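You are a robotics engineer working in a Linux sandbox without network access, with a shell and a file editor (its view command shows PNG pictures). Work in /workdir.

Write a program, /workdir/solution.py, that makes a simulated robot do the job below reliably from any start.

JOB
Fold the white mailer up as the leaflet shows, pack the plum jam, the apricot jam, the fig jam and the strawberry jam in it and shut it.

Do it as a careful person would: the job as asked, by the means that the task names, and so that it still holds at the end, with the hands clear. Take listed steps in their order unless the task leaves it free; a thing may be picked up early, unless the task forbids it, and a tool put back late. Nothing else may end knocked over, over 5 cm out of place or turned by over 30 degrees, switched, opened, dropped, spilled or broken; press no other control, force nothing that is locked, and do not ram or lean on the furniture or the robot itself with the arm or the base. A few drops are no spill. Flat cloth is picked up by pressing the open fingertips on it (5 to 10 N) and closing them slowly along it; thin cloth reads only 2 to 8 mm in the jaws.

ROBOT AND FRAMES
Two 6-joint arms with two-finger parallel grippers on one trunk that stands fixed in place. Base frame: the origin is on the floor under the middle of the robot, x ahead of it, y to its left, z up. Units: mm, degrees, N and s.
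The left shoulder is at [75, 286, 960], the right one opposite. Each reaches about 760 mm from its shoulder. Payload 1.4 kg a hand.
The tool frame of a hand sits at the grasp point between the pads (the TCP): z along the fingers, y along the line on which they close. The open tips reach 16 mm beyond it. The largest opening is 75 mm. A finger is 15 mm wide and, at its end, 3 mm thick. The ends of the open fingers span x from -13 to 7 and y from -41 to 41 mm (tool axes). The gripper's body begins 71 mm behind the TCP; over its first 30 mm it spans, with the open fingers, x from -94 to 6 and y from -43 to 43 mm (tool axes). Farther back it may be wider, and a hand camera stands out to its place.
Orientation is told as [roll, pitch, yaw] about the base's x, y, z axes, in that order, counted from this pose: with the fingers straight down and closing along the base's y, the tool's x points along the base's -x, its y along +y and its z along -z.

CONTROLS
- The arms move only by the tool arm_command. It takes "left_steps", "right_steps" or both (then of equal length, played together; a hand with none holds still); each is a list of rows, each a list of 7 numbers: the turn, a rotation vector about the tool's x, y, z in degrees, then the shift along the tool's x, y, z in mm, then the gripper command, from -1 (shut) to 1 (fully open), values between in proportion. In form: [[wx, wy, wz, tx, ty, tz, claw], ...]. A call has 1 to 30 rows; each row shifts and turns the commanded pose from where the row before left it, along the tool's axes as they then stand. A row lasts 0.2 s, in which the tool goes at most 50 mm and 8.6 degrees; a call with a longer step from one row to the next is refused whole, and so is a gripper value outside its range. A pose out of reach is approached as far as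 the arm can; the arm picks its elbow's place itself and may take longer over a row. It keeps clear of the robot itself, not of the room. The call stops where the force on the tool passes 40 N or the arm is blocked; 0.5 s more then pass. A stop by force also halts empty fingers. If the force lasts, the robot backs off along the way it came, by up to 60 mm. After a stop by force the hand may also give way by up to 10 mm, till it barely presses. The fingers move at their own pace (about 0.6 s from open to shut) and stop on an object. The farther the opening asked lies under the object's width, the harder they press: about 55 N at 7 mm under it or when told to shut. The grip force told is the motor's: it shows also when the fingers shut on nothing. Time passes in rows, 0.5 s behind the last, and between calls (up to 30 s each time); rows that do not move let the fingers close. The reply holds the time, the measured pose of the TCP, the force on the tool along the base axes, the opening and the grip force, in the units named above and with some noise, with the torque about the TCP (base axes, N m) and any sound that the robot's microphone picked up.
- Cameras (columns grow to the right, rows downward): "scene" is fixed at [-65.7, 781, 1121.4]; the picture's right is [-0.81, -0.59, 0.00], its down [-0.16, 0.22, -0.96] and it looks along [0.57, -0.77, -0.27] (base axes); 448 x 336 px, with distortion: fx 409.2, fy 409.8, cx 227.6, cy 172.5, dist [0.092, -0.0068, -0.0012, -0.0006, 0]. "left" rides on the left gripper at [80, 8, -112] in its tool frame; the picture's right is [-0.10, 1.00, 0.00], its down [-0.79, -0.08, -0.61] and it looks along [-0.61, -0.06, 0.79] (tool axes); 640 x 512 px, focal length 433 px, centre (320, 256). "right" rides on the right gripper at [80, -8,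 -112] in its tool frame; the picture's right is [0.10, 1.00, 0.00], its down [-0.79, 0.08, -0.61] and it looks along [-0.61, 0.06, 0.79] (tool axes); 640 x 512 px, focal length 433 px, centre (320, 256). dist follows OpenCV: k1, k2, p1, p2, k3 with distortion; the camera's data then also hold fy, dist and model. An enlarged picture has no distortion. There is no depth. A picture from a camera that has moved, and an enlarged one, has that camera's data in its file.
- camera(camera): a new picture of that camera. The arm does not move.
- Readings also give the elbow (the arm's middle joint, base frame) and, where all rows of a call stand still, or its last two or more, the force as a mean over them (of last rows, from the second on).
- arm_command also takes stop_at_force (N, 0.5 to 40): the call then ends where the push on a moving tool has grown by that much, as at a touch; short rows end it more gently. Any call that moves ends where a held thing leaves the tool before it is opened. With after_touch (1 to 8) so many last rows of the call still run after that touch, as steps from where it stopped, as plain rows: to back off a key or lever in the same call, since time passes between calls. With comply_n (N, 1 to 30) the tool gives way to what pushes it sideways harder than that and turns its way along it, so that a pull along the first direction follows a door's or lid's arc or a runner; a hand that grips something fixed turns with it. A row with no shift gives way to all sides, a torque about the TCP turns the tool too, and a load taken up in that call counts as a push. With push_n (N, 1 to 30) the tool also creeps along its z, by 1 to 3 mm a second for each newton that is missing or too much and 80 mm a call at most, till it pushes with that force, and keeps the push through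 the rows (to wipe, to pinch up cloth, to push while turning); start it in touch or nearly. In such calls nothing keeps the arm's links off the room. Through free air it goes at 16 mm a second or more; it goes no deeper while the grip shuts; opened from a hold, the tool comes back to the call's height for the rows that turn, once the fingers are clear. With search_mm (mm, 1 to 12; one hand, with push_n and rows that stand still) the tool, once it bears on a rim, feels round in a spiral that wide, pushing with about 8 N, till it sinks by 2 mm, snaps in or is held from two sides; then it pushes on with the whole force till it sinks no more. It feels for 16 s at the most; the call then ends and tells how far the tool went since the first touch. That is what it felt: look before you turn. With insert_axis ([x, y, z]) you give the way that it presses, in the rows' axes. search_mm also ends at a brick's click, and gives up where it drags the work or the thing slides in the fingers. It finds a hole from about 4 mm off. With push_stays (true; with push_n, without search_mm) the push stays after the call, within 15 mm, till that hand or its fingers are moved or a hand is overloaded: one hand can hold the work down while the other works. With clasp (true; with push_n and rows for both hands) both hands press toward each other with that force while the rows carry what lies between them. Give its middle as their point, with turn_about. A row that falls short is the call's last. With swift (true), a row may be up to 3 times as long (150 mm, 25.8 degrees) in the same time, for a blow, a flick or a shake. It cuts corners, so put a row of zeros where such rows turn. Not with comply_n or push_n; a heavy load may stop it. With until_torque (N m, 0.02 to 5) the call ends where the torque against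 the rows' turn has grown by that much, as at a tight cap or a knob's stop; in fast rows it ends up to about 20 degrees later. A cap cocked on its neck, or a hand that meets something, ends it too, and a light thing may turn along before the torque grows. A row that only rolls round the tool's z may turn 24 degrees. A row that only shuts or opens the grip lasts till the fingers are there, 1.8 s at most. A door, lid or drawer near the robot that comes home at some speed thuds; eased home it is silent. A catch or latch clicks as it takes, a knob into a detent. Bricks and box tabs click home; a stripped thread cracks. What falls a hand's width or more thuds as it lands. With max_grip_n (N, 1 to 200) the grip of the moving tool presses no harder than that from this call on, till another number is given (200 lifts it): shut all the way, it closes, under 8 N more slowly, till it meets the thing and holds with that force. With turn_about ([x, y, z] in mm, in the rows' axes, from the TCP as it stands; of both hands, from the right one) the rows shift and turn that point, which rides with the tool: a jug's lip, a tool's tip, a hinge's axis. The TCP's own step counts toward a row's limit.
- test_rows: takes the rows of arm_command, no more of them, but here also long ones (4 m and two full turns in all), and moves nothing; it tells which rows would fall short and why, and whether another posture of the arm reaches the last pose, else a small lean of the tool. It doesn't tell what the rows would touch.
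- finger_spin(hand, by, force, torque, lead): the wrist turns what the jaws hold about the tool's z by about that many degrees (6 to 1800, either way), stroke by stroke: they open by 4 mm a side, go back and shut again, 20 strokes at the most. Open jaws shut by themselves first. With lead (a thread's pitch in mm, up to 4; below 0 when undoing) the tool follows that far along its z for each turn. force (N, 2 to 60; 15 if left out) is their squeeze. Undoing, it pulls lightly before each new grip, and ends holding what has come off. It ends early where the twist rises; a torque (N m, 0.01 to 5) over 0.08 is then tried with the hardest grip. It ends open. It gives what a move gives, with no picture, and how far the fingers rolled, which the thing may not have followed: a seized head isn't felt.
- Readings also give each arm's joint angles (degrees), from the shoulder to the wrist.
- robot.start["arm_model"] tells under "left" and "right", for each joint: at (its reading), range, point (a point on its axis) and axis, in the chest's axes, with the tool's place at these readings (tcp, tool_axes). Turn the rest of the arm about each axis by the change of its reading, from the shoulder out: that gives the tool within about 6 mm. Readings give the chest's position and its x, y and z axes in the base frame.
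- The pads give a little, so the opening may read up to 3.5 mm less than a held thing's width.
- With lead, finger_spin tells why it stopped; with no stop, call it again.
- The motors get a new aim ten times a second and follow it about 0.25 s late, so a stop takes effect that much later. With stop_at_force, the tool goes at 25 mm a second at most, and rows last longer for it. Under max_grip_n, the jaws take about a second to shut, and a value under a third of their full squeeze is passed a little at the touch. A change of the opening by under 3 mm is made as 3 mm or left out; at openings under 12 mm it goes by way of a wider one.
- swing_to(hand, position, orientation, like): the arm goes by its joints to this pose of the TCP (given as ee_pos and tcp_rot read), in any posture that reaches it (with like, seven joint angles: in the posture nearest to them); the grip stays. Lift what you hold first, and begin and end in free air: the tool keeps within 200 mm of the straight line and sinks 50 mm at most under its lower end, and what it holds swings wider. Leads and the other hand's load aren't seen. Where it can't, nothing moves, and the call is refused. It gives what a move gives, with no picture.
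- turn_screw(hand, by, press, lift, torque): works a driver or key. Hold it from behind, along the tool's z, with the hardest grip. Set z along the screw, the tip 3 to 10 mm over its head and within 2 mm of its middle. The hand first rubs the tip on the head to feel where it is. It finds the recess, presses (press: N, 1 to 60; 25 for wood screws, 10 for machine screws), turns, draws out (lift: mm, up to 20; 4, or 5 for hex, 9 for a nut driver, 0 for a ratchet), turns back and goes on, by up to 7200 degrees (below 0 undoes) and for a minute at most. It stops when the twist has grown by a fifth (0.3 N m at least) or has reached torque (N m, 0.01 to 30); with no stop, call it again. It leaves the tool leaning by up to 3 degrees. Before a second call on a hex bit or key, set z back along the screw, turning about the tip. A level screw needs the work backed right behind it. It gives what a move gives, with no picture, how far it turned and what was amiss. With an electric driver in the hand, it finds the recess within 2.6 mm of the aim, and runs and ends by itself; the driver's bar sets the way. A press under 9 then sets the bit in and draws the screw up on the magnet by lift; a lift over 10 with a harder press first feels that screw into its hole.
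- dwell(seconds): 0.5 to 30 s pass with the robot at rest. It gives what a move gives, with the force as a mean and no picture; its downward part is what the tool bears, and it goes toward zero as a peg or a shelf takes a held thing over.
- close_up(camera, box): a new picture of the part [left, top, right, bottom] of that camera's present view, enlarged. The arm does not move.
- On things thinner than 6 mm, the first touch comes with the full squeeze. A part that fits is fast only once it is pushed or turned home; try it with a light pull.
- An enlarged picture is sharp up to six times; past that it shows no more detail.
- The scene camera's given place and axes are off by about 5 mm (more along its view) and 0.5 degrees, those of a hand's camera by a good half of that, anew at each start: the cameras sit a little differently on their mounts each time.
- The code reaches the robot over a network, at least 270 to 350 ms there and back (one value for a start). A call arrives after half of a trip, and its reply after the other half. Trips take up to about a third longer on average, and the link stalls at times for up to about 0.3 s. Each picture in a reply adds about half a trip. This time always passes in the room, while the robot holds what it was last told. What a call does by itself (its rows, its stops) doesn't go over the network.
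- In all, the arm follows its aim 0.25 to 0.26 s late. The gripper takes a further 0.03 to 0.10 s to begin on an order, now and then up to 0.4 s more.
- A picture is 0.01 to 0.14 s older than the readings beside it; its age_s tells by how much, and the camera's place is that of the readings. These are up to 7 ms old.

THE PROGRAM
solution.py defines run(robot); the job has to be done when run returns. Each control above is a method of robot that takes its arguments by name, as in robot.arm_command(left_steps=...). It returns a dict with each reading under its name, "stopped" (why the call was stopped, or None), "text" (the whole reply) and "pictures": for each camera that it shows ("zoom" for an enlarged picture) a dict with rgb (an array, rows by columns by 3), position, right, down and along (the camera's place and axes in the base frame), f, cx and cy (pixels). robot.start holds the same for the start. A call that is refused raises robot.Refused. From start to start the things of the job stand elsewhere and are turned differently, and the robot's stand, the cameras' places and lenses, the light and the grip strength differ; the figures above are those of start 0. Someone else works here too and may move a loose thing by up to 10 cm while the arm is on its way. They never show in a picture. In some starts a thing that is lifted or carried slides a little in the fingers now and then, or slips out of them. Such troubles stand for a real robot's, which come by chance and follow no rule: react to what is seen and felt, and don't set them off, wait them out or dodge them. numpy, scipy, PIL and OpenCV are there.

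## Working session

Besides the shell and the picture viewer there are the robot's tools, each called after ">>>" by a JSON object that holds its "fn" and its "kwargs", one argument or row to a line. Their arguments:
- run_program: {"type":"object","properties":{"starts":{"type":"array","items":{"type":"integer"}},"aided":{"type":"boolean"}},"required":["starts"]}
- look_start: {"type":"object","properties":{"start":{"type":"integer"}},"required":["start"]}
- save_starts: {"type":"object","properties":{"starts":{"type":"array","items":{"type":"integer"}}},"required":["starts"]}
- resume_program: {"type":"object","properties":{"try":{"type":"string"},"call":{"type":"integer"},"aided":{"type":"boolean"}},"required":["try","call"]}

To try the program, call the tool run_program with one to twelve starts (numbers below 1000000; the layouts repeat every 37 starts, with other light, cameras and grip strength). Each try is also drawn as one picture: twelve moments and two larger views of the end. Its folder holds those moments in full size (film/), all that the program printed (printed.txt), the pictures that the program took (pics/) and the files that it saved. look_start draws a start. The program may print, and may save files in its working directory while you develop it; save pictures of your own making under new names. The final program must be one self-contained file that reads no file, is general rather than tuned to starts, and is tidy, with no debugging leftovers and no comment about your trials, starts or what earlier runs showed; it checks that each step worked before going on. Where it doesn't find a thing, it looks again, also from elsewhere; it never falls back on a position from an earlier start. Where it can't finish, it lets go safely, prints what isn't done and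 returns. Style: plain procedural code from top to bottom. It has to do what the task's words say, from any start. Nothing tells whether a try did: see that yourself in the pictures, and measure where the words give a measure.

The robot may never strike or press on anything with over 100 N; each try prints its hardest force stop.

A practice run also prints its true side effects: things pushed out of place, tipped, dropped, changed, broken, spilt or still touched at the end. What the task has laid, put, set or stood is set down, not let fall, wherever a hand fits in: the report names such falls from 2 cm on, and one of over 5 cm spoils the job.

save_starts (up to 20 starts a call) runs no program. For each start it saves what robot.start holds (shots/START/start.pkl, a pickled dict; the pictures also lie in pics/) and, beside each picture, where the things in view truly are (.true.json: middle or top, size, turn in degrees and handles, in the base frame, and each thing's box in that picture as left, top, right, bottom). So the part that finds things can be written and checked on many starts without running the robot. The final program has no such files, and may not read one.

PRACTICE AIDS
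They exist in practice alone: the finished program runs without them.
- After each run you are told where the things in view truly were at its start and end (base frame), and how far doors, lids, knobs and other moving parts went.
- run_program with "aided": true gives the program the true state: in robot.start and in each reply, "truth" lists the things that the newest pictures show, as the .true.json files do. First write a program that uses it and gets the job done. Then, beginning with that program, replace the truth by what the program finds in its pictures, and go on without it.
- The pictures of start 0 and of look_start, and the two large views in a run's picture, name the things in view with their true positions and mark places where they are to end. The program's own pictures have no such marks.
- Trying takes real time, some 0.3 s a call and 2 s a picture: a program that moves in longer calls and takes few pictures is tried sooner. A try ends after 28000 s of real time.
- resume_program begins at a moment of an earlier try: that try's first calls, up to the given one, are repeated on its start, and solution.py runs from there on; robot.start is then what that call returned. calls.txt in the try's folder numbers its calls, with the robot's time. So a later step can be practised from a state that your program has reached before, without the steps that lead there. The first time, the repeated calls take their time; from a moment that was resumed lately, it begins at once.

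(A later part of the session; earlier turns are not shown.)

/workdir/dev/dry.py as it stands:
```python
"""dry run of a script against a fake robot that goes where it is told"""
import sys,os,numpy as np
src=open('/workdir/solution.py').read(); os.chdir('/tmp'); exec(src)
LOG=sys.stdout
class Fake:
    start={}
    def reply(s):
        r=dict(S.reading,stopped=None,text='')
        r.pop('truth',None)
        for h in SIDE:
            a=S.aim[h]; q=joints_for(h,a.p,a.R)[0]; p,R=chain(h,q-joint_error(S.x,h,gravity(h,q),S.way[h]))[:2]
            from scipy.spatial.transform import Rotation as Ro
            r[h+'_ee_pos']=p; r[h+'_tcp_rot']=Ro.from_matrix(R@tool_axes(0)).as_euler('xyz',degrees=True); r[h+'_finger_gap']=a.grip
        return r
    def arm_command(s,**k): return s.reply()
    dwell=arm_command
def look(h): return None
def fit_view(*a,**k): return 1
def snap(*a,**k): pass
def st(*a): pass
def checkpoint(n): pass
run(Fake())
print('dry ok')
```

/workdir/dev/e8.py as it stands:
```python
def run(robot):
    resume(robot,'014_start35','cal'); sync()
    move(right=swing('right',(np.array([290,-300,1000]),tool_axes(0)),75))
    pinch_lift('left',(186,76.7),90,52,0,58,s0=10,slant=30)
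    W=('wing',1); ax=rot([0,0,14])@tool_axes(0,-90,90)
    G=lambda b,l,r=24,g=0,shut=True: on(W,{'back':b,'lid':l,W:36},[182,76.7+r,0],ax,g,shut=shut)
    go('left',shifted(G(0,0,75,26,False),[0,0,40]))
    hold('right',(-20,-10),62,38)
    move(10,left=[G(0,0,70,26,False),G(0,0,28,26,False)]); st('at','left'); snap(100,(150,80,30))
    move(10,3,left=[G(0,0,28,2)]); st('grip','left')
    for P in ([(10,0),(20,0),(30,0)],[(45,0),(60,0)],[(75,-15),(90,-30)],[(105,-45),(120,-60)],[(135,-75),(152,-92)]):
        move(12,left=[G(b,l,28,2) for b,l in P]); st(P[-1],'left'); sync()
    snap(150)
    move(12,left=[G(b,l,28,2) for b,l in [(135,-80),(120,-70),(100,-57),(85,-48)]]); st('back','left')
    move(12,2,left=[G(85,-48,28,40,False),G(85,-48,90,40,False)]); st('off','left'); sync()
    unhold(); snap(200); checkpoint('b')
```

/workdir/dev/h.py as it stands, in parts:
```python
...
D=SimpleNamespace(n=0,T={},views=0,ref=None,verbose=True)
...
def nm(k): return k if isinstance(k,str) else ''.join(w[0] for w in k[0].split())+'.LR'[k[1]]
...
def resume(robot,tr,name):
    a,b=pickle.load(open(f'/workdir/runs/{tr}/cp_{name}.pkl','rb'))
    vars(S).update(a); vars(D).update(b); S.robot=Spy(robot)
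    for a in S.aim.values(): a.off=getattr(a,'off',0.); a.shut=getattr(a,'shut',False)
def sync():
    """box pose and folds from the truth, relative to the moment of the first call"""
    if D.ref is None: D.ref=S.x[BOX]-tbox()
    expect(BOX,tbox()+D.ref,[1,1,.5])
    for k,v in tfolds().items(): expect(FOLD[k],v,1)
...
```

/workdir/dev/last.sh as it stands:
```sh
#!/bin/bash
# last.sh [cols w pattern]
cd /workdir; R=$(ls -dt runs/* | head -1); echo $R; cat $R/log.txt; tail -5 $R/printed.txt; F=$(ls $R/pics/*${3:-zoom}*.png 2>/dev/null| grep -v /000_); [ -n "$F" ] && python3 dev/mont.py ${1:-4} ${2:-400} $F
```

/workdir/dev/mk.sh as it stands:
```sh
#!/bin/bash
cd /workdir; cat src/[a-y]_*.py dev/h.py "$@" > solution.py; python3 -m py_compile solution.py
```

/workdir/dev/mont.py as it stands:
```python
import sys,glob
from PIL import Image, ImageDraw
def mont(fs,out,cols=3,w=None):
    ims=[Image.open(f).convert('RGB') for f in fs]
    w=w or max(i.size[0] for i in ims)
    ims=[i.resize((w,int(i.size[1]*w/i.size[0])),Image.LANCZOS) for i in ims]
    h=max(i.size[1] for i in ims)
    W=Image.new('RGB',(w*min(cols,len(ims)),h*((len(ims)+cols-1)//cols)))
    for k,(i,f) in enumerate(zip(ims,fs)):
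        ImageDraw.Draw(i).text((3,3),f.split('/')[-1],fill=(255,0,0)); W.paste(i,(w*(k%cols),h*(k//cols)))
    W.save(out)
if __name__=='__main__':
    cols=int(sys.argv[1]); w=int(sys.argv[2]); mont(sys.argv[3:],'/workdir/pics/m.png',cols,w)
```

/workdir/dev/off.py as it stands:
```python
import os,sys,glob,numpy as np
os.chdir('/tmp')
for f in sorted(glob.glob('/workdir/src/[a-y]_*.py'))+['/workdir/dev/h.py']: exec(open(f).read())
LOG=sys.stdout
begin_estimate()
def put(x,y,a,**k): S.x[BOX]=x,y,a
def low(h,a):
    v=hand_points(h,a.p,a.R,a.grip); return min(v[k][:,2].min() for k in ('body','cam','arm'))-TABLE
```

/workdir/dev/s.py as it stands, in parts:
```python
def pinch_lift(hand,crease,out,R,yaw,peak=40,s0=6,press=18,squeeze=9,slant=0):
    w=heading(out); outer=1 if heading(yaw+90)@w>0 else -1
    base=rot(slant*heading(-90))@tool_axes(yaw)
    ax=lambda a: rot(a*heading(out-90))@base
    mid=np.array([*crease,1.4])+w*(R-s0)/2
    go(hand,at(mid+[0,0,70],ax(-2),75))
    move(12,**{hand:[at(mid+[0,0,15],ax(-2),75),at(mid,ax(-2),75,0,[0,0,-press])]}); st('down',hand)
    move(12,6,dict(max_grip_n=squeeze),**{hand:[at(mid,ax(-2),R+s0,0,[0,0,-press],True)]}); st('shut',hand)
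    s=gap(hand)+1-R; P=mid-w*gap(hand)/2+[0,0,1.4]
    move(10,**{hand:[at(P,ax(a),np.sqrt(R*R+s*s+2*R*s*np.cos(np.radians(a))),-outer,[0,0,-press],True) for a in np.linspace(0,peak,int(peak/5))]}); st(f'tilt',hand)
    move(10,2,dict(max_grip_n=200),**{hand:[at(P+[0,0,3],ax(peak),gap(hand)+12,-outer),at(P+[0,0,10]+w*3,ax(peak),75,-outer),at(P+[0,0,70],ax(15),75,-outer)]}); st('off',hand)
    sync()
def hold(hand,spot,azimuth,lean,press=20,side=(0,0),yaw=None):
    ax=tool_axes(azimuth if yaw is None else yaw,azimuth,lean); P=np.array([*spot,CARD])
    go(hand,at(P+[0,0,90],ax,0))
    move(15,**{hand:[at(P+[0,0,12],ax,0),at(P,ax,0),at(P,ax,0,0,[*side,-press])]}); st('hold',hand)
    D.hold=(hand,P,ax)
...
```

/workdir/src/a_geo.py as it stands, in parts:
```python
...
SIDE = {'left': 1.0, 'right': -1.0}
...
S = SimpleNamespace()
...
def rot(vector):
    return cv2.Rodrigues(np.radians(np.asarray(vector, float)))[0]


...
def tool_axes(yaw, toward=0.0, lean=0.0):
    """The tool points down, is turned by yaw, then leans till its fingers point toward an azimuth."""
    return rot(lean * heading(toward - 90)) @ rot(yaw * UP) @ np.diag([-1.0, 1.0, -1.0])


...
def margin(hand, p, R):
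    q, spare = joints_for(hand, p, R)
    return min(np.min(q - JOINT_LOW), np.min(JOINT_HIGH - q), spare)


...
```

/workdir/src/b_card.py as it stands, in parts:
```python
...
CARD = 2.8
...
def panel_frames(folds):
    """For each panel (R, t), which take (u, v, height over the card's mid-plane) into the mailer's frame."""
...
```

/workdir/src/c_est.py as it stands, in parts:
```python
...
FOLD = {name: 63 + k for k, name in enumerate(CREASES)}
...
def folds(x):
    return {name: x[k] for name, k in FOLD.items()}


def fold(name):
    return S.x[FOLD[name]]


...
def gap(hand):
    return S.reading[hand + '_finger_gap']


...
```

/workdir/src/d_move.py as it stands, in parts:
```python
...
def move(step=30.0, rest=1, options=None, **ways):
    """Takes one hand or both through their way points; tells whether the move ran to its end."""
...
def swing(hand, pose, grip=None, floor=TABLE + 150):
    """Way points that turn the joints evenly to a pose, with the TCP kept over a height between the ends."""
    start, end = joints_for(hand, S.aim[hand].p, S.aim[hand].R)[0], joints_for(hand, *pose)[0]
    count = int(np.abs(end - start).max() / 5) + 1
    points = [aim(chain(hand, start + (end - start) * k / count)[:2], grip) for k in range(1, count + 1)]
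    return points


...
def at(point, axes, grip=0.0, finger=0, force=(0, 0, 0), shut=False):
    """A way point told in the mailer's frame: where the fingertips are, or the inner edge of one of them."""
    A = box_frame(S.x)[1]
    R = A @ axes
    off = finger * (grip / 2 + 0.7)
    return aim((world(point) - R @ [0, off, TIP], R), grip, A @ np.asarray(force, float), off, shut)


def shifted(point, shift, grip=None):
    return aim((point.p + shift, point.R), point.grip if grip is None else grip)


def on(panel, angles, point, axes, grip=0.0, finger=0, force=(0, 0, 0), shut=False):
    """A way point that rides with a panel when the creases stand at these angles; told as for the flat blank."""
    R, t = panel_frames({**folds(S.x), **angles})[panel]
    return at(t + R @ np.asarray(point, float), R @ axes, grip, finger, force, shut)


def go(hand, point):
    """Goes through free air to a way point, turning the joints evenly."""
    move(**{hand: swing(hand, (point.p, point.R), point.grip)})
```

View /workdir/pics/m.png

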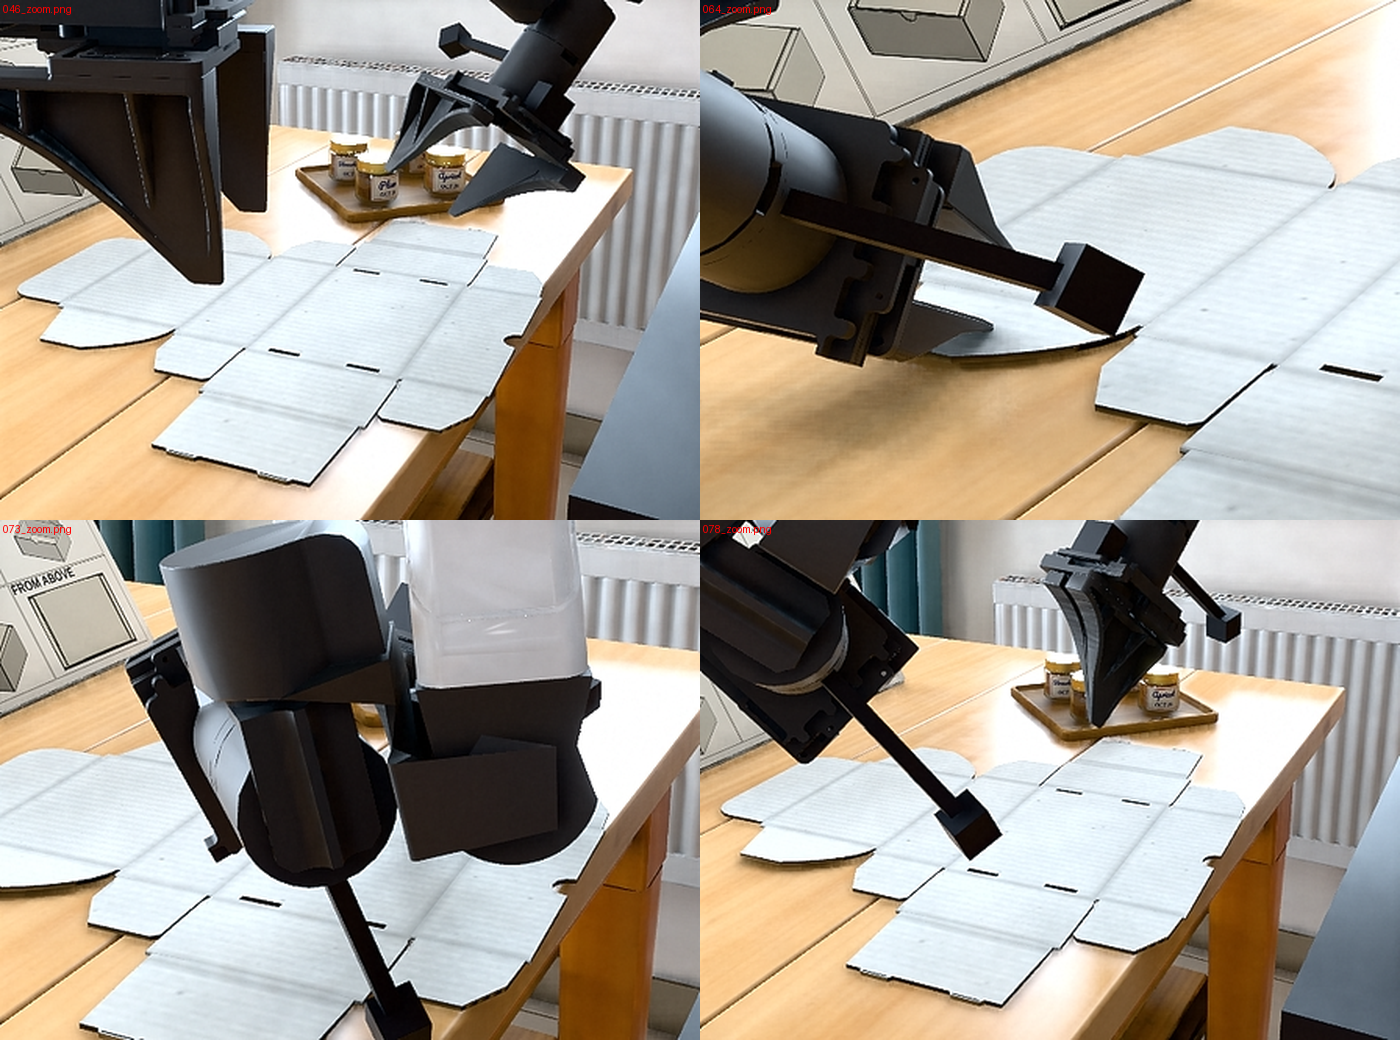

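```bash
cd /workdir; grep -h -E "^(left|right) \[" runs/01[0-9]*/log.txt | cut -c1-250; ls runs
```

```text
left [-0.03, -0.18, 0.5, -1.06, 2.09, -2.5, -0.01, 0.13, 0.07, 0.01, 0.15, 0.05, -0.12, 0.0, -0.02, 0.0, 0.02, -0.0, -0.01, -0.05, -0.01, -0.0, 0.06, 0.04, -2.05, -0.24, 1.5, -0.13, -0.47, 0.08]
right [0.2, 1.16, -0.68, -0.1, -0.34, 1.15, 0.05, -0.09, 0.09, -0.06, -0.0, -0.17, -0.04, -0.01, 0.03, 0.01, 0.04, 0.02, 0.11, 0.01, -0.06, 0.02, -0.1, 0.02, -3.5, -0.21, 8.34, -0.08, 0.12, -0.36]
002_start1
003_start1
005_start1
006_start1
007_start1
008_start1
009_start1
010_start1
011_start1
012_start35
013_start23
013_start35
014_start35
015_start35
016_start35
017_start35
018_start35
019_start35
020_start35
021_start35
022_start35
023_start35
024_start35
025_start35
026_start35
027_start35
```

```bash
cd /workdir; python3 - <<'E'
s=open('dev/s.py').read()
s=s.replace("""at(mid+[0,0,15],ax(-2),75),at(mid,ax(-2),75,0,[0,0,-press])]}); st('down',hand)
    move(12,6,dict(max_grip_n=squeeze),**{hand:[at(mid,ax(-2),R+s0,0,[0,0,-press],True)]}); st('shut',hand)
    s=gap(hand)+1-R; P=mid-w*gap(hand)/2+[0,0,1.4]
    move(10,**{hand:[""","""at(mid+[0,0,15],ax(-2),75),at(mid-[0,0,2],ax(-2),75),at(mid,ax(-2),75,0,[0,0,-press*.7])]}); st('down',hand)
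    move(12,2,**{hand:[at(mid,ax(-2),R+4,0,[0,0,-press*.7])]}); st('close',hand)
    move(12,4,dict(max_grip_n=squeeze),**{hand:[at(mid,ax(-2),R+4,0,[0,0,-press],True)]}); st('shut',hand)
    s=gap(hand)+1-R; P=mid-w*gap(hand)/2+[0,0,1.4]
    move(10,**{hand:[""")
s=s.replace("at(P+[0,0,12],ax,0),at(P,ax,0),","at(P+[0,0,12],ax,0),at(P-[0,0,3],ax,0),")
open('dev/s.py','w').write(s)
E
sed -i "s/slant=30)/slant=27,press=16)/" dev/e8.py; dev/mk.sh dev/s.py dev/e8.py; python3 dev/dry.py
```

```text
   near 52 {'l cam-table': 5}
   margin left [387.3 268.4 863.7] (array([-23.5,  31.7, 157.4, -86.1,  19.5,  11.6]), np.float64(354.9130685451809))
dry ok
```

>>> {"fn": "resume_program", "kwargs": {
  "try": "014_start35",
  "call": 34,
  "aided": true
}}

```text
start 35: the program crashed; ended at 140 s after 18 calls; force stops 0; side effects: jam box is still touched; jam box left dust is still touched; picture: runs/028_start35/film.png
truly, at the start (base frame, mm): white mailer middle [388.0, 149.0, 771.0], turned -86.0 degrees; plum jam middle [497.0, -108.0, 799.0], turned -120.0 degrees; white mailer inside top [392.0, 149.0, 773.0], turned -86.0 degrees; apricot jam middle [443.0, -167.0, 799.0], turned -144.0 degrees; fig jam middle [502.0, -221.0, 799.0], turned -120.0 degrees; strawberry jam middle [556.0, -162.0, 799.0], turned -144.0 degrees; white mailer front wall middle [300.0, 142.0, 771.0], turned to 0.0 degrees (shut 90.0, open 0.0); white mailer right front ear middle [309.0, 32.0, 771.0], turned to -0.0 degrees (shut 90.0, open 0.0); white mailer right inner wall middle [402.0, -40.0, 771.0], turned to 0.0 degrees (shut 90.0, open 0.0); white mailer right wall top middle [400.0, -6.0, 771.0], turned to 0.0 degrees (shut 90.0, open 0.0); white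 mailer right outer wall middle [397.0, 29.0, 771.0], turned to -0.0 degrees (shut 90.0, open 0.0); jam tray middle [499.0, -164.0, 776.0], turned -132.0 degrees; white mailer left front ear middle [293.0, 252.0, 771.0], turned to -0.0 degrees (shut 90.0, open 0.0); white mailer left outer wall middle [379.0, 268.0, 771.0], turned to -0.0 degrees (shut 90.0, open 0.0); white mailer back wall middle [477.0, 155.0, 771.0], turned to -0.0 degrees (shut 90.0, open 0.0); white mailer right back ear middle [484.0, 45.0, 771.0], turned to 0.0 degrees (shut 90.0, open 0.0)
truly, at the end (base frame, mm): white mailer middle [373.0, 157.0, 771.0], turned -76.0 degrees; white mailer inside top [377.0, 158.0, 773.0], turned -76.0 degrees; white mailer left lid wing middle [423.0, 269.0, 891.0], turned to 35.6 degrees (shut 90.0, open 0.0); white mailer front wall middle [287.0, 135.0, 772.0], turned to 0.1 degrees (shut 90.0, open 0.0); white mailer back wall middle [433.0, 172.0, 803.0], turned to 82.4 degrees (shut 90.0, open 0.0); white mailer left back ear middle [405.0, 279.0, 801.0], turned to 0.2 degrees (shut 90.0, open 0.0); white mailer right outer wall middle [403.0, 41.0, 772.0], turned to 0.0 degrees (shut 90.0, open 0.0); white mailer right front ear middle [315.0, 28.0, 772.0], turned to 0.0 degrees (shut 90.0, open 0.0); white mailer lid middle [458.0, 179.0, 885.0], turned to -15.8 degrees (shut 90.0, open 0.0); white mailer right back ear middle [460.0, 65.0, 801.0], turned to 0.0 degrees (shut 90.0, open 0.0); white mailer left outer wall middle [344.0, 273.0, 772.0], turned to 0.0 degrees (shut 90.0, open 0.0); white mailer tuck flap middle [490.0, 187.0, 962.0], turned to 0.2 degrees (shut 90.0, open 0.0); white mailer left wall top middle [335.0, 307.0, 772.0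], turned to 0.0 degrees (shut 90.0, open 0.0); white mailer left front ear middle [261.0, 243.0, 772.0], turned to 0.1 degrees (shut 90.0, open 0.0); white mailer left inner wall middle [327.0, 340.0, 772.0], turned to 0.0 degrees (shut 90.0, open 0.0); white mailer right lid wing middle [483.0, 81.0, 886.0], turned to 0.1 degrees (shut 90.0, open 0.0)
truly, parts that move: white mailer front wall turns from 90 (shut) to 0 (open) degrees: 0 at the start, 0 to 0.1 on the way, 0.1 at the end; white mailer right front ear turns from 90 (shut) to 0 (open) degrees: -0 at the start, -0 to -0 on the way, 0 at the end; white mailer right inner wall turns from 90 (shut) to 0 (open) degrees: 0 at the start, 0 to 0 on the way, 0 at the end; white mailer right wall top turns from 90 (shut) to 0 (open) degrees: 0 at the start, 0 to 0 on the way, -0 at the end; white mailer right outer wall turns from 90 (shut) to 0 (open) degrees: -0 at the start, -0 to -0 on the way, 0 at the end; white mailer left front ear turns from 90 (shut) to 0 (open) degrees: -0 at the start, -0 to 0.1 on the way, 0.1 at the end; white mailer left outer wall turns from 90 (shut) to 0 (open) degrees: -0 at the start, -0 to 0.3 on the way, 0 at the end; white mailer back wall turns from 90 (shut) to 0 (open) degrees: -0 at the start, -0.2 to 82.4 on the way, 82.4 at the end
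Traceback (most recent call last):
  File "solution.py", line 803, in run
    move(12,left=[G(b,l,28,2) for b,l in P]); st(P[-1],'left'); sync()
    ~~~~^^^^^^^^^^^^^^^^^^^^^^^^^^^^^^^^^^^^
  File "solution.py", line 752, in move
    return _move(step,rest,options,**ways)
  File "solution.py", line 541, in move
    raise Unfinished(f'the {hand} arm cannot reach where it has to go')
<run_path>.Unfinished: the left arm cannot reach where it has to go
```

```bash
cd /workdir; rm -f runs/0*/pics/046_zoom.png; dev/last.sh 3 500 | head -40
```

```text
runs/028_start35
38 down l [180.9  98.4  -1.3] e [-5.1  0.7 -2.7] F [-0.9 -0.2 16.7] g 74.8 0  B[388. 149.   4.]
39 close l [180.9  98.5  -1.6] e [-5.1  0.8 -3. ] F [-3.   1.2 15.6] g 57.1 6 wL=2 B[387. 146.   4.]
40 shut l [179.7  98.7  -2.9] e [-6.3  1.  -4.3] F [-2.5  1.5 22.5] g 57.1 6 wL=2 B[388. 146.   4.]
41 tilt l [182.9  84.9  22. ] e [-3.1  0.7 -4.9] F [ 0.8 -0.2 14.9] g 49.3 8 wL=64 B[388. 146.   3.]
42 off l [183.9 107.9  80.2] e [-2.1  1.8 -2.5] F [ 4.  -0.7  1.2] g 75.0 0 wL=29 B[388. 146.   3.]
45 hold r [-26.3 -18.   -7.7] e [ -6.3  -8.  -10.5] F [-2.6 -3.7 25.6] g 0.0 38 wL=29 B[388. 147.   3.]
46 at l [180.3 100.3  14. ] e [-1.7  0.9 -3.8] F [ 2.6  0.4 -0.5] g 25.8 0 wL=29 B[388. 147.   3.]
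48 grip l [180.8  99.7  14.7] e [-1.2  0.3 -3.1] F [-0.9  0.6 -0.1] g 2.2 50 wL=36 B[389. 147.   3.]
49 (30, 0) l [156.8 102.8  68.2] e [-0.2  3.5 -9.7] F [ 0.5 -0.6 -4.4] g 2.2 50 back=24 wL=38 lid=4 B[387. 148.   4.]
50 (60, 0) l [107.1 101.3 110.1] e [ 1.6  1.9 -7.3] F [ 1.6  0.3 -2.8] g 2.2 50 back=55 wL=36 lid=5 B[386. 149.   5.]
51 (90, -30) l [ 81.4 105.9 119.3] e [ 7.4  6.5 -6.6] F [ 4.7 -0.3 -8.2] g 2.2 50 back=71 wL=36 lid=-11 B[381. 153.   9.]
52 (120, -60) l [ 57.2 108.5 121.8] e [14.7  9.1  4.3] F [ 5.8 -0.5 -0.5] g 2.2 50 back=82 wL=36 lid=-16 B[373. 157.  14.]
   near 53 {'l cam-table': 5}
   margin left [352.8 274.6 863.7] (array([ -26.7,   34.9,  170. , -105.1,   26.3,   15.1]), np.float64(409.4135740576153))
  File "solution.py", line 752, in move
    return _move(step,rest,options,**ways)
  File "solution.py", line 541, in move
    raise Unfinished(f'the {hand} arm cannot reach where it has to go')
<run_path>.Unfinished: the left arm cannot reach where it has to go
```

```bash
cd /workdir; cat > /tmp/t.py <<'E'
exec(open('/workdir/dev/off.py').read())
W=('wing',1)
for box in [(400,150,0),(400,150,10),(400,290,0),(400,290,10),(400,290,20),(350,120,0),(300,100,0),(300,100,-15)]:
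  put(*box); best=[]
  for sl in (0,7,14,21):
   for w0,w1 in ((36,36),(36,20),(36,10),(36,50),(45,45),(45,20)):
    ax=rot([0,0,sl])@tool_axes(0,-90,90)
    P=[on(W,{'back':b,'lid':e-b,W:w},[182,76.7+r,0],ax,g) for b,e,r,g,w in [(0,0,70,26,w0),(0,0,28,26,w0),(30,30,28,2,w0),(70,70,28,2,w1),(90,70,28,2,w1),(120,58,28,2,w1),(152,45,28,2,w1),(85,30,90,40,w1)]]
    m=[round(margin('left',a.p,a.R)) for a in P]; l=round(min(low('left',a) for a in P))
    best.append((min(min(m),l),sl,w0,w1,m,l))
  for b in sorted(best,reverse=True)[:2]: print(box,b)
E
python3 /tmp/t.py
```

```text
(400, 150, 0) (0, 14, 36, 50, [2, 17, 27, 2, 0, 21, 26, 38], 22)
(400, 150, 0) (-1, 14, 45, 45, [10, 23, 37, 1, -1, 25, 29, 32], 28)
(400, 150, 10) (16, 7, 45, 45, [22, 32, 42, 17, 16, 20, 25, 37], 42)
(400, 150, 10) (15, 7, 36, 50, [17, 29, 31, 17, 15, 17, 23, 44], 22)
(400, 290, 0) (-37, 21, 45, 45, [-21, -1, 26, -29, -37, 7, 12, 22], 11)
(400, 290, 0) (-40, 21, 36, 50, [-40, -17, 17, -19, -24, 12, 17, 26], 14)
(400, 290, 10) (-17, 14, 45, 45, [-17, 0, 31, 6, 4, 15, 20, 27], 28)
(400, 290, 10) (-24, 21, 36, 50, [3, 23, 20, -20, -24, 13, 23, 29], 14)
(400, 290, 20) (-2, 14, 36, 50, [12, 29, 25, 0, -2, 18, 24, 35], 22)
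(400, 290, 20) (-3, 14, 45, 45, [23, 38, 35, -1, -3, 22, 26, 30], 28)
(350, 120, 0) (18, 7, 36, 36, [21, 34, 29, 18, 18, 21, 23, 25], 22)
(350, 120, 0) (14, 7, 45, 45, [26, 36, 39, 18, 14, 17, 23, 35], 42)
(300, 100, 0) (14, 0, 36, 36, [19, 31, 31, 18, 14, 19, 24, 29], 21)
(300, 100, 0) (8, 7, 36, 36, [34, 34, 30, 10, 8, 11, 16, 25], 22)
(300, 100, -15) (17, 7, 45, 45, [17, 28, 36, 21, 17, 22, 28, 32], 42)
(300, 100, -15) (7, 7, 36, 50, [7, 22, 26, 18, 13, 18, 25, 37], 22)
```

```bash
cd /workdir; cat > /tmp/t.py <<'E'
exec(open('/workdir/dev/off.py').read())
W=('wing',1)
for box in [(400,150,0),(400,150,10),(400,290,0),(400,290,10),(400,290,20),(350,120,0),(300,100,0),(300,100,-15)]:
  put(*box); best=[]
  for sl in (0,7,14,21,28):
   for w0,w1 in ((36,36),(36,50),(42,42),(42,55)):
    ax=rot([0,0,sl])@tool_axes(0,-90,90)
    P=[on(W,{'back':b,'lid':e-b,W:w},[182,76.7+r,0],ax,g) for b,e,r,g,w in [(0,0,62,26,w0),(0,0,28,26,w0),(30,30,28,2,w0),(60,45,28,2,w1),(90,45,28,2,w1),(120,42,28,2,w1),(152,40,28,2,w1),(85,25,70,40,w1)]]
    m=[round(margin('left',a.p,a.R)) for a in P]; l=round(min(low('left',a) for a in P))
    best.append((min(min(m),l),sl,w0,w1,m,l))
  for b in sorted(best,reverse=True)[:1]: print(box,b)
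E
python3 /tmp/t.py
python3 - <<'E'
s=open('/workdir/dev/s.py').read()
s=s[:s.index('def hold(')]+'''def hold(hand,spot,azimuth,lean,press=20,side=(0,0),yaw=None,grip=0):
    ax=tool_axes(azimuth if yaw is None else yaw,azimuth,lean); P=np.array([*spot,CARD])
    go(hand,at(P+[0,0,90],ax,grip))
    move(15,**{hand:[at(P+[0,0,12],ax,grip),at(P-[0,0,3],ax,grip),at(P,ax,grip,0,[*side,-press])]}); st('hold',hand)
    D.hold=(hand,P,ax,grip,press)
def bear(side):
    hand,P,ax,grip,press=D.hold
    return at(P,ax,grip,0,[*side,-press])
def unhold():
    hand,P,ax,grip,press=D.hold
    move(15,**{hand:[at(P+[0,0,4],ax,grip),at(P+[0,0,90],ax,grip)]})
'''
open('/workdir/dev/s.py','w').write(s)
E
cat > dev/e8.py <<'E'
def run(robot):
    resume(robot,'014_start35','cal'); sync()
    move(right=swing('right',(np.array([290,-300,1000]),tool_axes(0)),75))
    pinch_lift('left',(186,76.7),90,52,0,58,s0=10,slant=27,press=16); checkpoint('w')
    W=('wing',1); ax=rot([0,0,17])@tool_axes(0,-90,90)
    G=lambda b,e,r=28,g=2,shut=True,w=45,F=(0,0): on(W,{'back':b,'lid':e-b,W:w},[182,76.7+r,0],ax,g,shut=shut,force=[F[0],0,F[1]])
    go('left',shifted(G(0,0,70,30,False,38),[0,0,40]))
    hold('right',(-36,0),72,38,24,grip=70)
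    move(10,left=[G(0,0,66,30,False,38),G(0,0,28,30,False,38)]); st('at','left')
    move(10,3,left=[G(0,0,w=38)]); st('grip','left')
    for P in ([(10,10,0,1),(20,20,0,1),(30,28,-1,1)],[(45,38,-3,1),(60,45,-5,0)],[(75,45,-6,-2),(90,45,-6,-4)],[(105,44,-6,-6),(120,42,-5,-8)],[(135,41,-4,-9),(152,40,-3,-11)]):
        move(12,left=[G(b,e,F=F) for b,e,*F in P],right=[bear((-P[-1][2],0))]); st(P[-1],'left')
    snap(150)
    move(12,left=[G(b,e) for b,e in [(135,38),(120,35),(100,30),(85,27)]],right=[bear((0,0))]); st('back','left')
    move(12,2,left=[G(85,27,28,40,False),G(85,27,80,40,False)]); st('off','left'); sync()
    unhold(); snap(200); checkpoint('b')
E
dev/mk.sh dev/s.py dev/e8.py; python3 dev/dry.py
```

```text
(400, 150, 0) (25, 21, 42, 42, [39, 40, 34, 31, 30, 29, 28, 31], 25)
(400, 150, 10) (24, 14, 42, 42, [40, 41, 39, 37, 34, 29, 24, 35], 35)
(400, 290, 0) (12, 28, 42, 55, [12, 29, 22, 28, 26, 24, 23, 33], 24)
(400, 290, 10) (23, 28, 42, 55, [36, 37, 27, 32, 31, 27, 23, 38], 24)
(400, 290, 20) (23, 21, 42, 42, [38, 39, 31, 27, 25, 24, 23, 28], 25)
(350, 120, 0) (27, 7, 42, 42, [27, 36, 36, 33, 32, 32, 29, 34], 35)
(300, 100, 0) (25, 0, 42, 42, [25, 33, 38, 36, 35, 31, 25, 36], 34)
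(300, 100, -15) (23, 14, 42, 42, [36, 39, 31, 26, 24, 24, 23, 29], 35)
dry ok
```

>>> {"fn": "resume_program", "kwargs": {
  "try": "014_start35",
  "call": 34,
  "aided": true
}}

```text
start 35: the program ran to its end; ended at 154 s after 23 calls; force stops 0; side effects: none; picture: runs/029_start35/film.png
truly, at the start (base frame, mm): white mailer middle [388.0, 149.0, 771.0], turned -86.0 degrees; plum jam middle [497.0, -108.0, 799.0], turned -120.0 degrees; white mailer inside top [392.0, 149.0, 773.0], turned -86.0 degrees; apricot jam middle [443.0, -167.0, 799.0], turned -144.0 degrees; fig jam middle [502.0, -221.0, 799.0], turned -120.0 degrees; strawberry jam middle [556.0, -162.0, 799.0], turned -144.0 degrees; white mailer front wall middle [300.0, 142.0, 771.0], turned to 0.0 degrees (shut 90.0, open 0.0); white mailer right front ear middle [309.0, 32.0, 771.0], turned to -0.0 degrees (shut 90.0, open 0.0); white mailer right inner wall middle [402.0, -40.0, 771.0], turned to 0.0 degrees (shut 90.0, open 0.0); white mailer right wall top middle [400.0, -6.0, 771.0], turned to 0.0 degrees (shut 90.0, open 0.0); white mailer right outer wall middle [397.0, 29.0, 771.0], turned to -0.0 degrees (shut 90.0, open 0.0); jam tray middle [499.0, -164.0, 776.0], turned -132.0 degrees; white mailer left front ear middle [293.0, 252.0, 771.0], turned to -0.0 degrees (shut 90.0, open 0.0); white mailer left outer wall middle [379.0, 268.0, 771.0], turned to -0.0 degrees (shut 90.0, open 0.0); white mailer back wall middle [477.0, 155.0, 771.0], turned to -0.0 degrees (shut 90.0, open 0.0); white mailer right back ear middle [484.0, 45.0, 771.0], turned to 0.0 degrees (shut 90.0, open 0.0)
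truly, at the end (base frame, mm): white mailer middle [388.0, 148.0, 771.0], turned -86.0 degrees; plum jam middle [497.0, -108.0, 799.0], turned -120.0 degrees; white mailer inside top [392.0, 149.0, 773.0], turned -86.0 degrees; apricot jam middle [443.0, -167.0, 799.0], turned -144.0 degrees; fig jam middle [502.0, -221.0, 799.0], turned -120.0 degrees; strawberry jam middle [556.0, -162.0, 799.0], turned -144.0 degrees; white mailer left lid wing middle [516.0, 254.0, 854.0], turned to 29.6 degrees (shut 90.0, open 0.0); white mailer front wall middle [300.0, 142.0, 772.0], turned to 0.0 degrees (shut 90.0, open 0.0); white mailer left back ear middle [453.0, 263.0, 798.0], turned to -8.0 degrees (shut 90.0, open 0.0); white mailer back wall middle [458.0, 153.0, 801.0], turned to 66.7 degrees (shut 90.0, open 0.0); white mailer right front ear middle [308.0, 32.0, 772.0], turned to 0.1 degrees (shut 90.0, open 0.0); white mailer right outer wall middle [396.0, 29.0, 772.0], turned to 0.0 degrees (shut 90.0, open 0.0); white mailer right back ear middle [468.0, 43.0, 798.0], turned to -8.0 degrees (shut 90.0, open 0.0); white mailer left front ear middle [293.0, 253.0, 772.0], turned to 0.2 degrees (shut 90.0, open 0.0); white mailer lid middle [525.0, 157.0, 843.0], turned to -53.2 degrees (shut 90.0, open 0.0); white mailer left outer wall middle [380.0, 268.0, 772.0], turned to 0.0 degrees (shut 90.0, open 0.0)
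truly, parts that move: white mailer front wall turns from 90 (shut) to 0 (open) degrees: 0 at the start, 0 to 0 on the way, 0 at the end; white mailer right front ear turns from 90 (shut) to 0 (open) degrees: -0 at the start, -0 to 0.1 on the way, 0.1 at the end; white mailer right inner wall turns from 90 (shut) to 0 (open) degrees: 0 at the start, 0 to 0 on the way, 0 at the end; white mailer right wall top turns from 90 (shut) to 0 (open) degrees: 0 at the start, 0 to 0 on the way, -0 at the end; white mailer right outer wall turns from 90 (shut) to 0 (open) degrees: -0 at the start, -0 to 0.1 on the way, 0 at the end; white mailer left front ear turns from 90 (shut) to 0 (open) degrees: -0 at the start, -0 to 0.2 on the way, 0.2 at the end; white mailer left outer wall turns from 90 (shut) to 0 (open) degrees: -0 at the start, -0 to 0.2 on the way, 0 at the end; white mailer back wall turns from 90 (shut) to 0 (open) degrees: -0 at the start, -0.2 to 143.9 on the way, 66.7 at the end
```

```bash
cd /workdir; rm -f runs/0*/pics/046_zoom.png; dev/last.sh 3 600 | head -40
```

```text
runs/029_start35
38 down l [180.8  98.5  -1.3] e [-5.2  0.8 -2.7] F [-3.1 -0.9 14.6] g 75.0 0  B[388. 149.   4.]
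39 close l [180.7  98.9  -1.4] e [-5.3  1.2 -2.8] F [-1.8  1.5 14.9] g 57.7 9  B[388. 147.   4.]
40 shut l [179.7  99.3  -3. ] e [-6.3  1.6 -4.4] F [-1.5  0.7 23.1] g 57.7 9  B[388. 147.   4.]
41 tilt l [182.7  85.1  21.9] e [-3.3  1.1 -5.2] F [-1.2  0.7 14.8] g 49.3 8 wL=62 B[388. 147.   3.]
42 off l [184.6 107.3  80.2] e [-1.4  1.6 -2.5] F [ 2.8 -0.5 -0.1] g 75.0 0 wL=29 B[388. 147.   3.]
== checkpoint w call 42
45 hold r [-43.7  -9.6 -11.6] e [ -7.7  -9.6 -14.4] F [-3.  -4.5 27.8] g 70.0 0 wL=29 B[388. 147.   3.]
46 at l [182.6 100.5  22.2] e [0.6 1.7 3.6] F [-0.7 -0.7  1.4] g 30.5 0 wL=29 B[388. 147.   3.]
47 grip l [183.6 101.4  20. ] e [1.6 2.7 1.4] F [-1.4  1.5  0.6] g 2.2 50 wL=38 B[389. 147.   3.]
48 (30, 28, -1, 1) l [159.6 102.1  75.3] e [ 2.5  5.6 -3.9] F [ 5.1 -2.1 -3.5] g 2.2 50 back=25 wL=46 lid=4 B[389. 147.   3.]
49 (60, 45, -5, 0) l [121.   99.6 110.3] e [ 2.5  3.1 -3.2] F [ 6.8 -2.  -2.6] g 2.2 50 back=53 wL=46 lid=-7 B[388. 147.   3.]
50 (90, 45, -6, -4) l [ 93.5 101.1 120.2] e [ 6.5  4.6 -1.7] F [ 8.5 -1.9  1.1] g 2.2 50 back=74 wL=46 lid=-24 B[388. 148.   4.]
51 (120, 42, -5, -8) l [ 65.7  99.2 118.4] e [7.3 2.7 6.6] F [ 4.   0.6 10.2] g 2.2 50 back=100 wL=45 lid=-50 B[388. 148.   4.]
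52 (152, 40, -3, -11) l [38.4 99.  89.8] e [2.1 2.5 4.1] F [-1.6  8.5 17.2] g 2.2 50 back=143 beR=-14 beL=-14 wL=43 lid=-103 B[388. 148.   4.]
54 back l [109.9 100.5 107.9] e [ 1.1  4.  -1.8] F [-1.8 -0.2 -2.8] g 2.2 50 back=83 beR=-18? beL=-8 wL=46 lid=-57 B[388. 148.   4.]
55 off l [ 94.1 133.5 139.3] e [ 2.   0.3 -3.2] F [-0.5 -0.7 -1. ] g 40.0 0 back=67 beR=-8 beL=-8 wL=30 lid=-57? B[388. 148.   4.]
== checkpoint b call 57
```

View /workdir/pics/m.png

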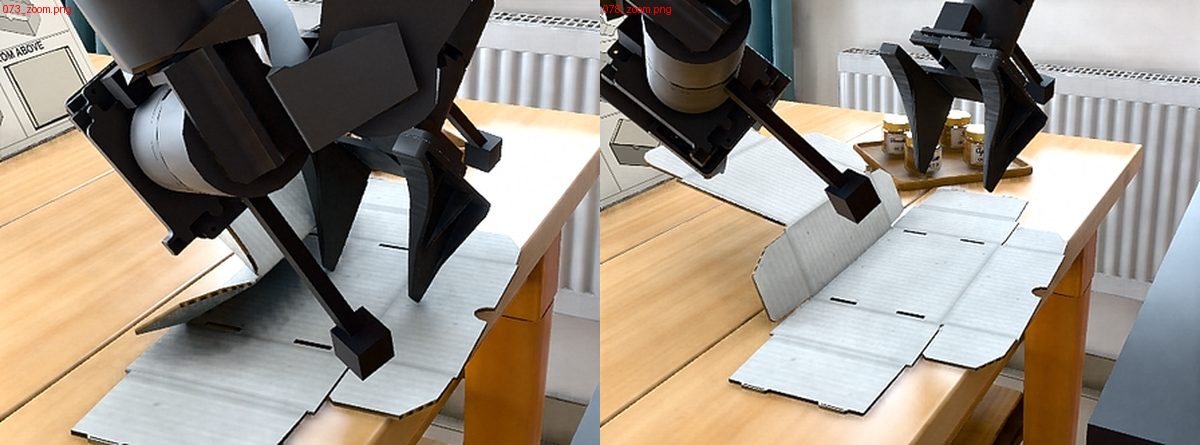

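```bash
cd /workdir; cat >> dev/s.py <<'E'
def back_wall():
    W=('wing',1); ax=rot([0,0,14])@tool_axes(0,-90,90)
    G=lambda b,e,r=28,g=2,shut=True,w=45,F=(0,0): on(W,{'back':b,'lid':e-b,W:w},[182,76.7+r,0],ax,g,shut=shut,force=[F[0],0,F[1]])
    go('left',shifted(G(0,0,70,30,False,38),[0,0,40]))
    hold('right',(-50,-5),75,38,24,grip=70)
    move(10,left=[G(0,0,66,30,False,38),G(0,0,28,30,False,38)])
    move(10,3,left=[G(0,0,w=38)]); st('grip','left')
    for P in ([(10,10,0,1),(20,20,0,1),(30,28,-1,1),(45,40,-3,1),(60,48,-5,0)],[(75,50,-7,-2),(90,50,-8,-4),(105,50,-8,-7),(120,50,-7,-9)],[(135,50,-5,-12),(150,50,-3,-14),(165,50,-1,-18)]):
        move(12,left=[G(b,e,F=F) for b,e,*F in P],right=[bear((-P[-1][2],0))]); st(P[-1],'left')
    S.robot.dwell(seconds=10); st('held','left')
    move(12,left=[G(b,e) for b,e in [(150,45),(135,40),(120,35),(100,30),(80,25)]],right=[bear((0,0))])
    move(12,2,left=[G(80,25,28,40,False),G(80,25,80,40,False)]); sync(); st('off','left')
    unhold()
def front_wall():
    pinch_lift('left',(-57.5,35),180,62.5,-90,38)
    def arc(a,f=0,r=50,t=25,o=3.4):
        c,s=np.cos(np.radians(a)),np.sin(np.radians(a))
        return at([-57.5-r*c-o*s,42,1.4+r*s-o*c],rot([-22,0,0])@tool_axes(-90,0,t),0,0,(f*s,0,f*c))
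    go('left',shifted(arc(8,r=80),[0,0,50]))
    hold('right',(26,-55),90,38,22,(-3,0),grip=26)
    move(10,left=[arc(5,r=78),arc(6,r=56)]); st('under','left')
    for A in ((12,20,30,45),(60,75,90,105,120),(135,150,160)):
        move(8,left=[arc(a,4+max(0,a-120)/6,r=max(50,58-a/4)) for a in A]); st(A[-1],'left')
    move(10,left=[arc(a) for a in (150,135,120,105,90,75)]+[shifted(arc(70),[0,0,60])]); unhold(); sync(); st('off')
def ears(s):
    hand,other=('left','right')[::s]
    ax=tool_axes(-90*s,-90*s,42)
    def arc(name,a,f=0,r=38,o=8,h=36):
        R,t=panel_frames({**folds(S.x),(name,s):a})[name,s]; k=1 if name=='back ear' else -1
        return at(t+R@[k*(57.5+h),s*(84.8+r),-o],ax,0,0,f*R[:,2])
    for name in ('front ear','back ear'):
        a0=fold((name,s))-15
        go(hand,shifted(arc(name,a0,r=75),[0,0,90]))
        if name=='front ear': hold(other,(0,-25*s),90*s,40,20,grip=50)
        move(15,**{hand:[arc(name,a0,r=75),arc(name,a0,r=45)]}); st('behind',hand)
        for A in (np.arange(a0+15,80,15),(90,105,120,135,150)):
            move(10,**{hand:[arc(name,a,max(0,a/50)) for a in A]}); st(A[-1],hand)
        move(12,**{hand:[arc(name,a) for a in (135,120,105,90,75)]+[shifted(arc(name,65),[0,0,80])]}); sync(); st('off')
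    unhold()
E
cat > dev/e8.py <<'E'
def run(robot):
    resume(robot,'029_start35','w'); sync()
    pinch_lift('left',(0,151.3),90,64.7,0,58,s0=4,press=16)
    pinch_lift('left',(0,-151.3),-90,64.7,0,55,s0=4,press=16,slant=27)
    back_wall(); snap(200); checkpoint('back')
    front_wall(); snap(200); checkpoint('front')
    ears(1); snap(150); ears(-1); snap(150); checkpoint('ears')
E
python3 - <<'E'
s=open('/workdir/dev/dry.py').read()
s=s.replace("def checkpoint(n): pass","def checkpoint(n): print('==',n)\ndef sync(): pass\nimport json\nDRY=json.loads(os.environ.get('DRY','{}'))")
open('/workdir/dev/dry.py','w').write(s)
E
dev/mk.sh dev/s.py dev/e8.py; python3 dev/dry.py
```

```text
== back
   near 67 {'hands': 0}Traceback (most recent call last):
  File "/workdir/dev/dry.py", line 25, in <module>
    run(Fake())
    ~~~^^^^^^^^
  File "<string>", line 839, in run
  File "<string>", line 809, in front_wall
  File "<string>", line 776, in pinch_lift
  File "<string>", line 599, in go
  File "<string>", line 751, in move
RuntimeError: hands
```

```bash
cd /workdir; python3 - <<'E'
s=open('/workdir/dev/s.py').read()
s=s.replace("at(P+[0,0,90],ax,grip)]})\n","at(P+[0,0,90],ax,grip),at(P+[0,170*SIDE[hand],130],ax,grip)]})\n")
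s=s.replace("    go(hand,at(P+[0,0,90],ax,grip))\n    move(15,**{hand:[","    go(hand,at(P+[0,80*SIDE[hand],120],ax,grip))\n    move(15,**{hand:[at(P+[0,0,85],ax,grip),")
s=s.replace("    unhold()\ndef front_wall","    unhold()\ndef front_wall")
s=s.replace("    move(12,2,left=[G(80,25,28,40,False),G(80,25,80,40,False)]); sync()","    move(12,2,left=[G(80,25,28,40,False),G(80,25,80,40,False)]); dry(back=80,lid=-55,wL=30); sync()")
s=s.replace("unhold(); sync(); st('off')\ndef ears","unhold(); dry(front=86,feL=-30,feR=-30,beL=-35,beR=-35); sync(); st('off')\ndef ears")
s=s.replace("[0,0,80])]}); sync(); st('off')","[0,0,80])]}); dry(**{nm((name,s)):80}); sync(); st('off')")
open('/workdir/dev/s.py','w').write(s)
s=open('/workdir/dev/h.py').read()
s+='''
def dry(**k):
    for n in FOLD:
        if nm(n) in k: S.x[FOLD[n]]=k[nm(n)]
'''
open('/workdir/dev/h.py','w').write(s)
E
dev/mk.sh dev/s.py dev/e8.py; python3 dev/dry.py
```

```text
== back
   near 75 {'r body-wR': 5}
== front
   near 97 {'l body-feL': 4}
== ears
dry ok
```

>>> {"fn": "resume_program", "kwargs": {
  "try": "029_start35",
  "call": 42,
  "aided": true
}}

```text
start 35: the program ran to its end; ended at 371 s after 69 calls; force stops 2, the hardest at 43 N; side effects: none; picture: runs/030_start35/film.png
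truly, at the start (base frame, mm): white mailer middle [388.0, 149.0, 771.0], turned -86.0 degrees; plum jam middle [497.0, -108.0, 799.0], turned -120.0 degrees; white mailer inside top [392.0, 149.0, 773.0], turned -86.0 degrees; apricot jam middle [443.0, -167.0, 799.0], turned -144.0 degrees; fig jam middle [502.0, -221.0, 799.0], turned -120.0 degrees; strawberry jam middle [556.0, -162.0, 799.0], turned -144.0 degrees; white mailer front wall middle [300.0, 142.0, 771.0], turned to 0.0 degrees (shut 90.0, open 0.0); white mailer right front ear middle [309.0, 32.0, 771.0], turned to -0.0 degrees (shut 90.0, open 0.0); white mailer right inner wall middle [402.0, -40.0, 771.0], turned to 0.0 degrees (shut 90.0, open 0.0); white mailer right wall top middle [400.0, -6.0, 771.0], turned to 0.0 degrees (shut 90.0, open 0.0); white mailer right outer wall middle [397.0, 29.0, 771.0], turned to -0.0 degrees (shut 90.0, open 0.0); jam tray middle [499.0, -164.0, 776.0], turned -132.0 degrees; white mailer left front ear middle [293.0, 252.0, 771.0], turned to -0.0 degrees (shut 90.0, open 0.0); white mailer left outer wall middle [379.0, 268.0, 771.0], turned to -0.0 degrees (shut 90.0, open 0.0); white mailer back wall middle [477.0, 155.0, 771.0], turned to -0.0 degrees (shut 90.0, open 0.0); white mailer right back ear middle [484.0, 45.0, 771.0], turned to 0.0 degrees (shut 90.0, open 0.0)
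truly, at the end (base frame, mm): white mailer middle [373.0, 121.0, 772.0], turned -85.0 degrees; plum jam middle [498.0, -108.0, 799.0], turned -121.0 degrees; white mailer inside top [377.0, 121.0, 773.0], turned -85.0 degrees; apricot jam middle [444.0, -167.0, 799.0], turned -145.0 degrees; fig jam middle [503.0, -221.0, 799.0], turned -121.0 degrees; strawberry jam middle [557.0, -162.0, 799.0], turned -145.0 degrees; white mailer right lid wing middle [506.0, 32.0, 845.0], turned to 5.8 degrees (shut 90.0, open 0.0); white mailer left inner wall middle [357.0, 309.0, 773.0], turned to 2.6 degrees (shut 90.0, open 0.0); white mailer left wall top middle [360.0, 275.0, 772.0], turned to 0.2 degrees (shut 90.0, open 0.0); white mailer left back ear middle [410.0, 228.0, 804.0], turned to 43.6 degrees (shut 90.0, open 0.0); white mailer lid middle [497.0, 131.0, 842.0], turned to -70.4 degrees (shut 90.0, open 0.0); white mailer right outer wall middle [384.0, 1.0, 772.0], turned to 0.0 degrees (shut 90.0, open 0.0); white mailer back wall middle [436.0, 126.0, 803.0], turned to 79.4 degrees (shut 90.0, open 0.0); white mailer left outer wall middle [363.0, 240.0, 772.0], turned to 0.1 degrees (shut 90.0, open 0.0); white mailer right wall top middle [387.0, -34.0, 772.0], turned to -0.1 degrees (shut 90.0, open 0.0); white mailer left lid wing middle [489.0, 231.0, 841.0], turned to -3.8 degrees (shut 90.0, open 0.0)
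truly, parts that move: white mailer front wall turns from 90 (shut) to 0 (open) degrees: 0 at the start, 0 to 0.7 on the way, 0.2 at the end; white mailer right front ear turns from 90 (shut) to 0 (open) degrees: -0 at the start, -0 to 0.1 on the way, -0 at the end; white mailer right inner wall turns from 90 (shut) to 0 (open) degrees: 0 at the start, 0 to 0.4 on the way, 0.1 at the end; white mailer right wall top turns from 90 (shut) to 0 (open) degrees: 0 at the start, -0.3 to 0 on the way, -0.1 at the end; white mailer right outer wall turns from 90 (shut) to 0 (open) degrees: -0 at the start, -0.1 to 0.1 on the way, 0 at the end; white mailer left front ear turns from 90 (shut) to 0 (open) degrees: -0 at the start, -0 to 0.2 on the way, 0.2 at the end; white mailer left outer wall turns from 90 (shut) to 0 (open) degrees: -0 at the start, -0.1 to 0.2 on the way, 0.1 at the end; white mailer back wall turns from 90 (shut) to 0 (open) degrees: -0 at the start, -0.2 to 159 on the way, 79.4 at the end
```

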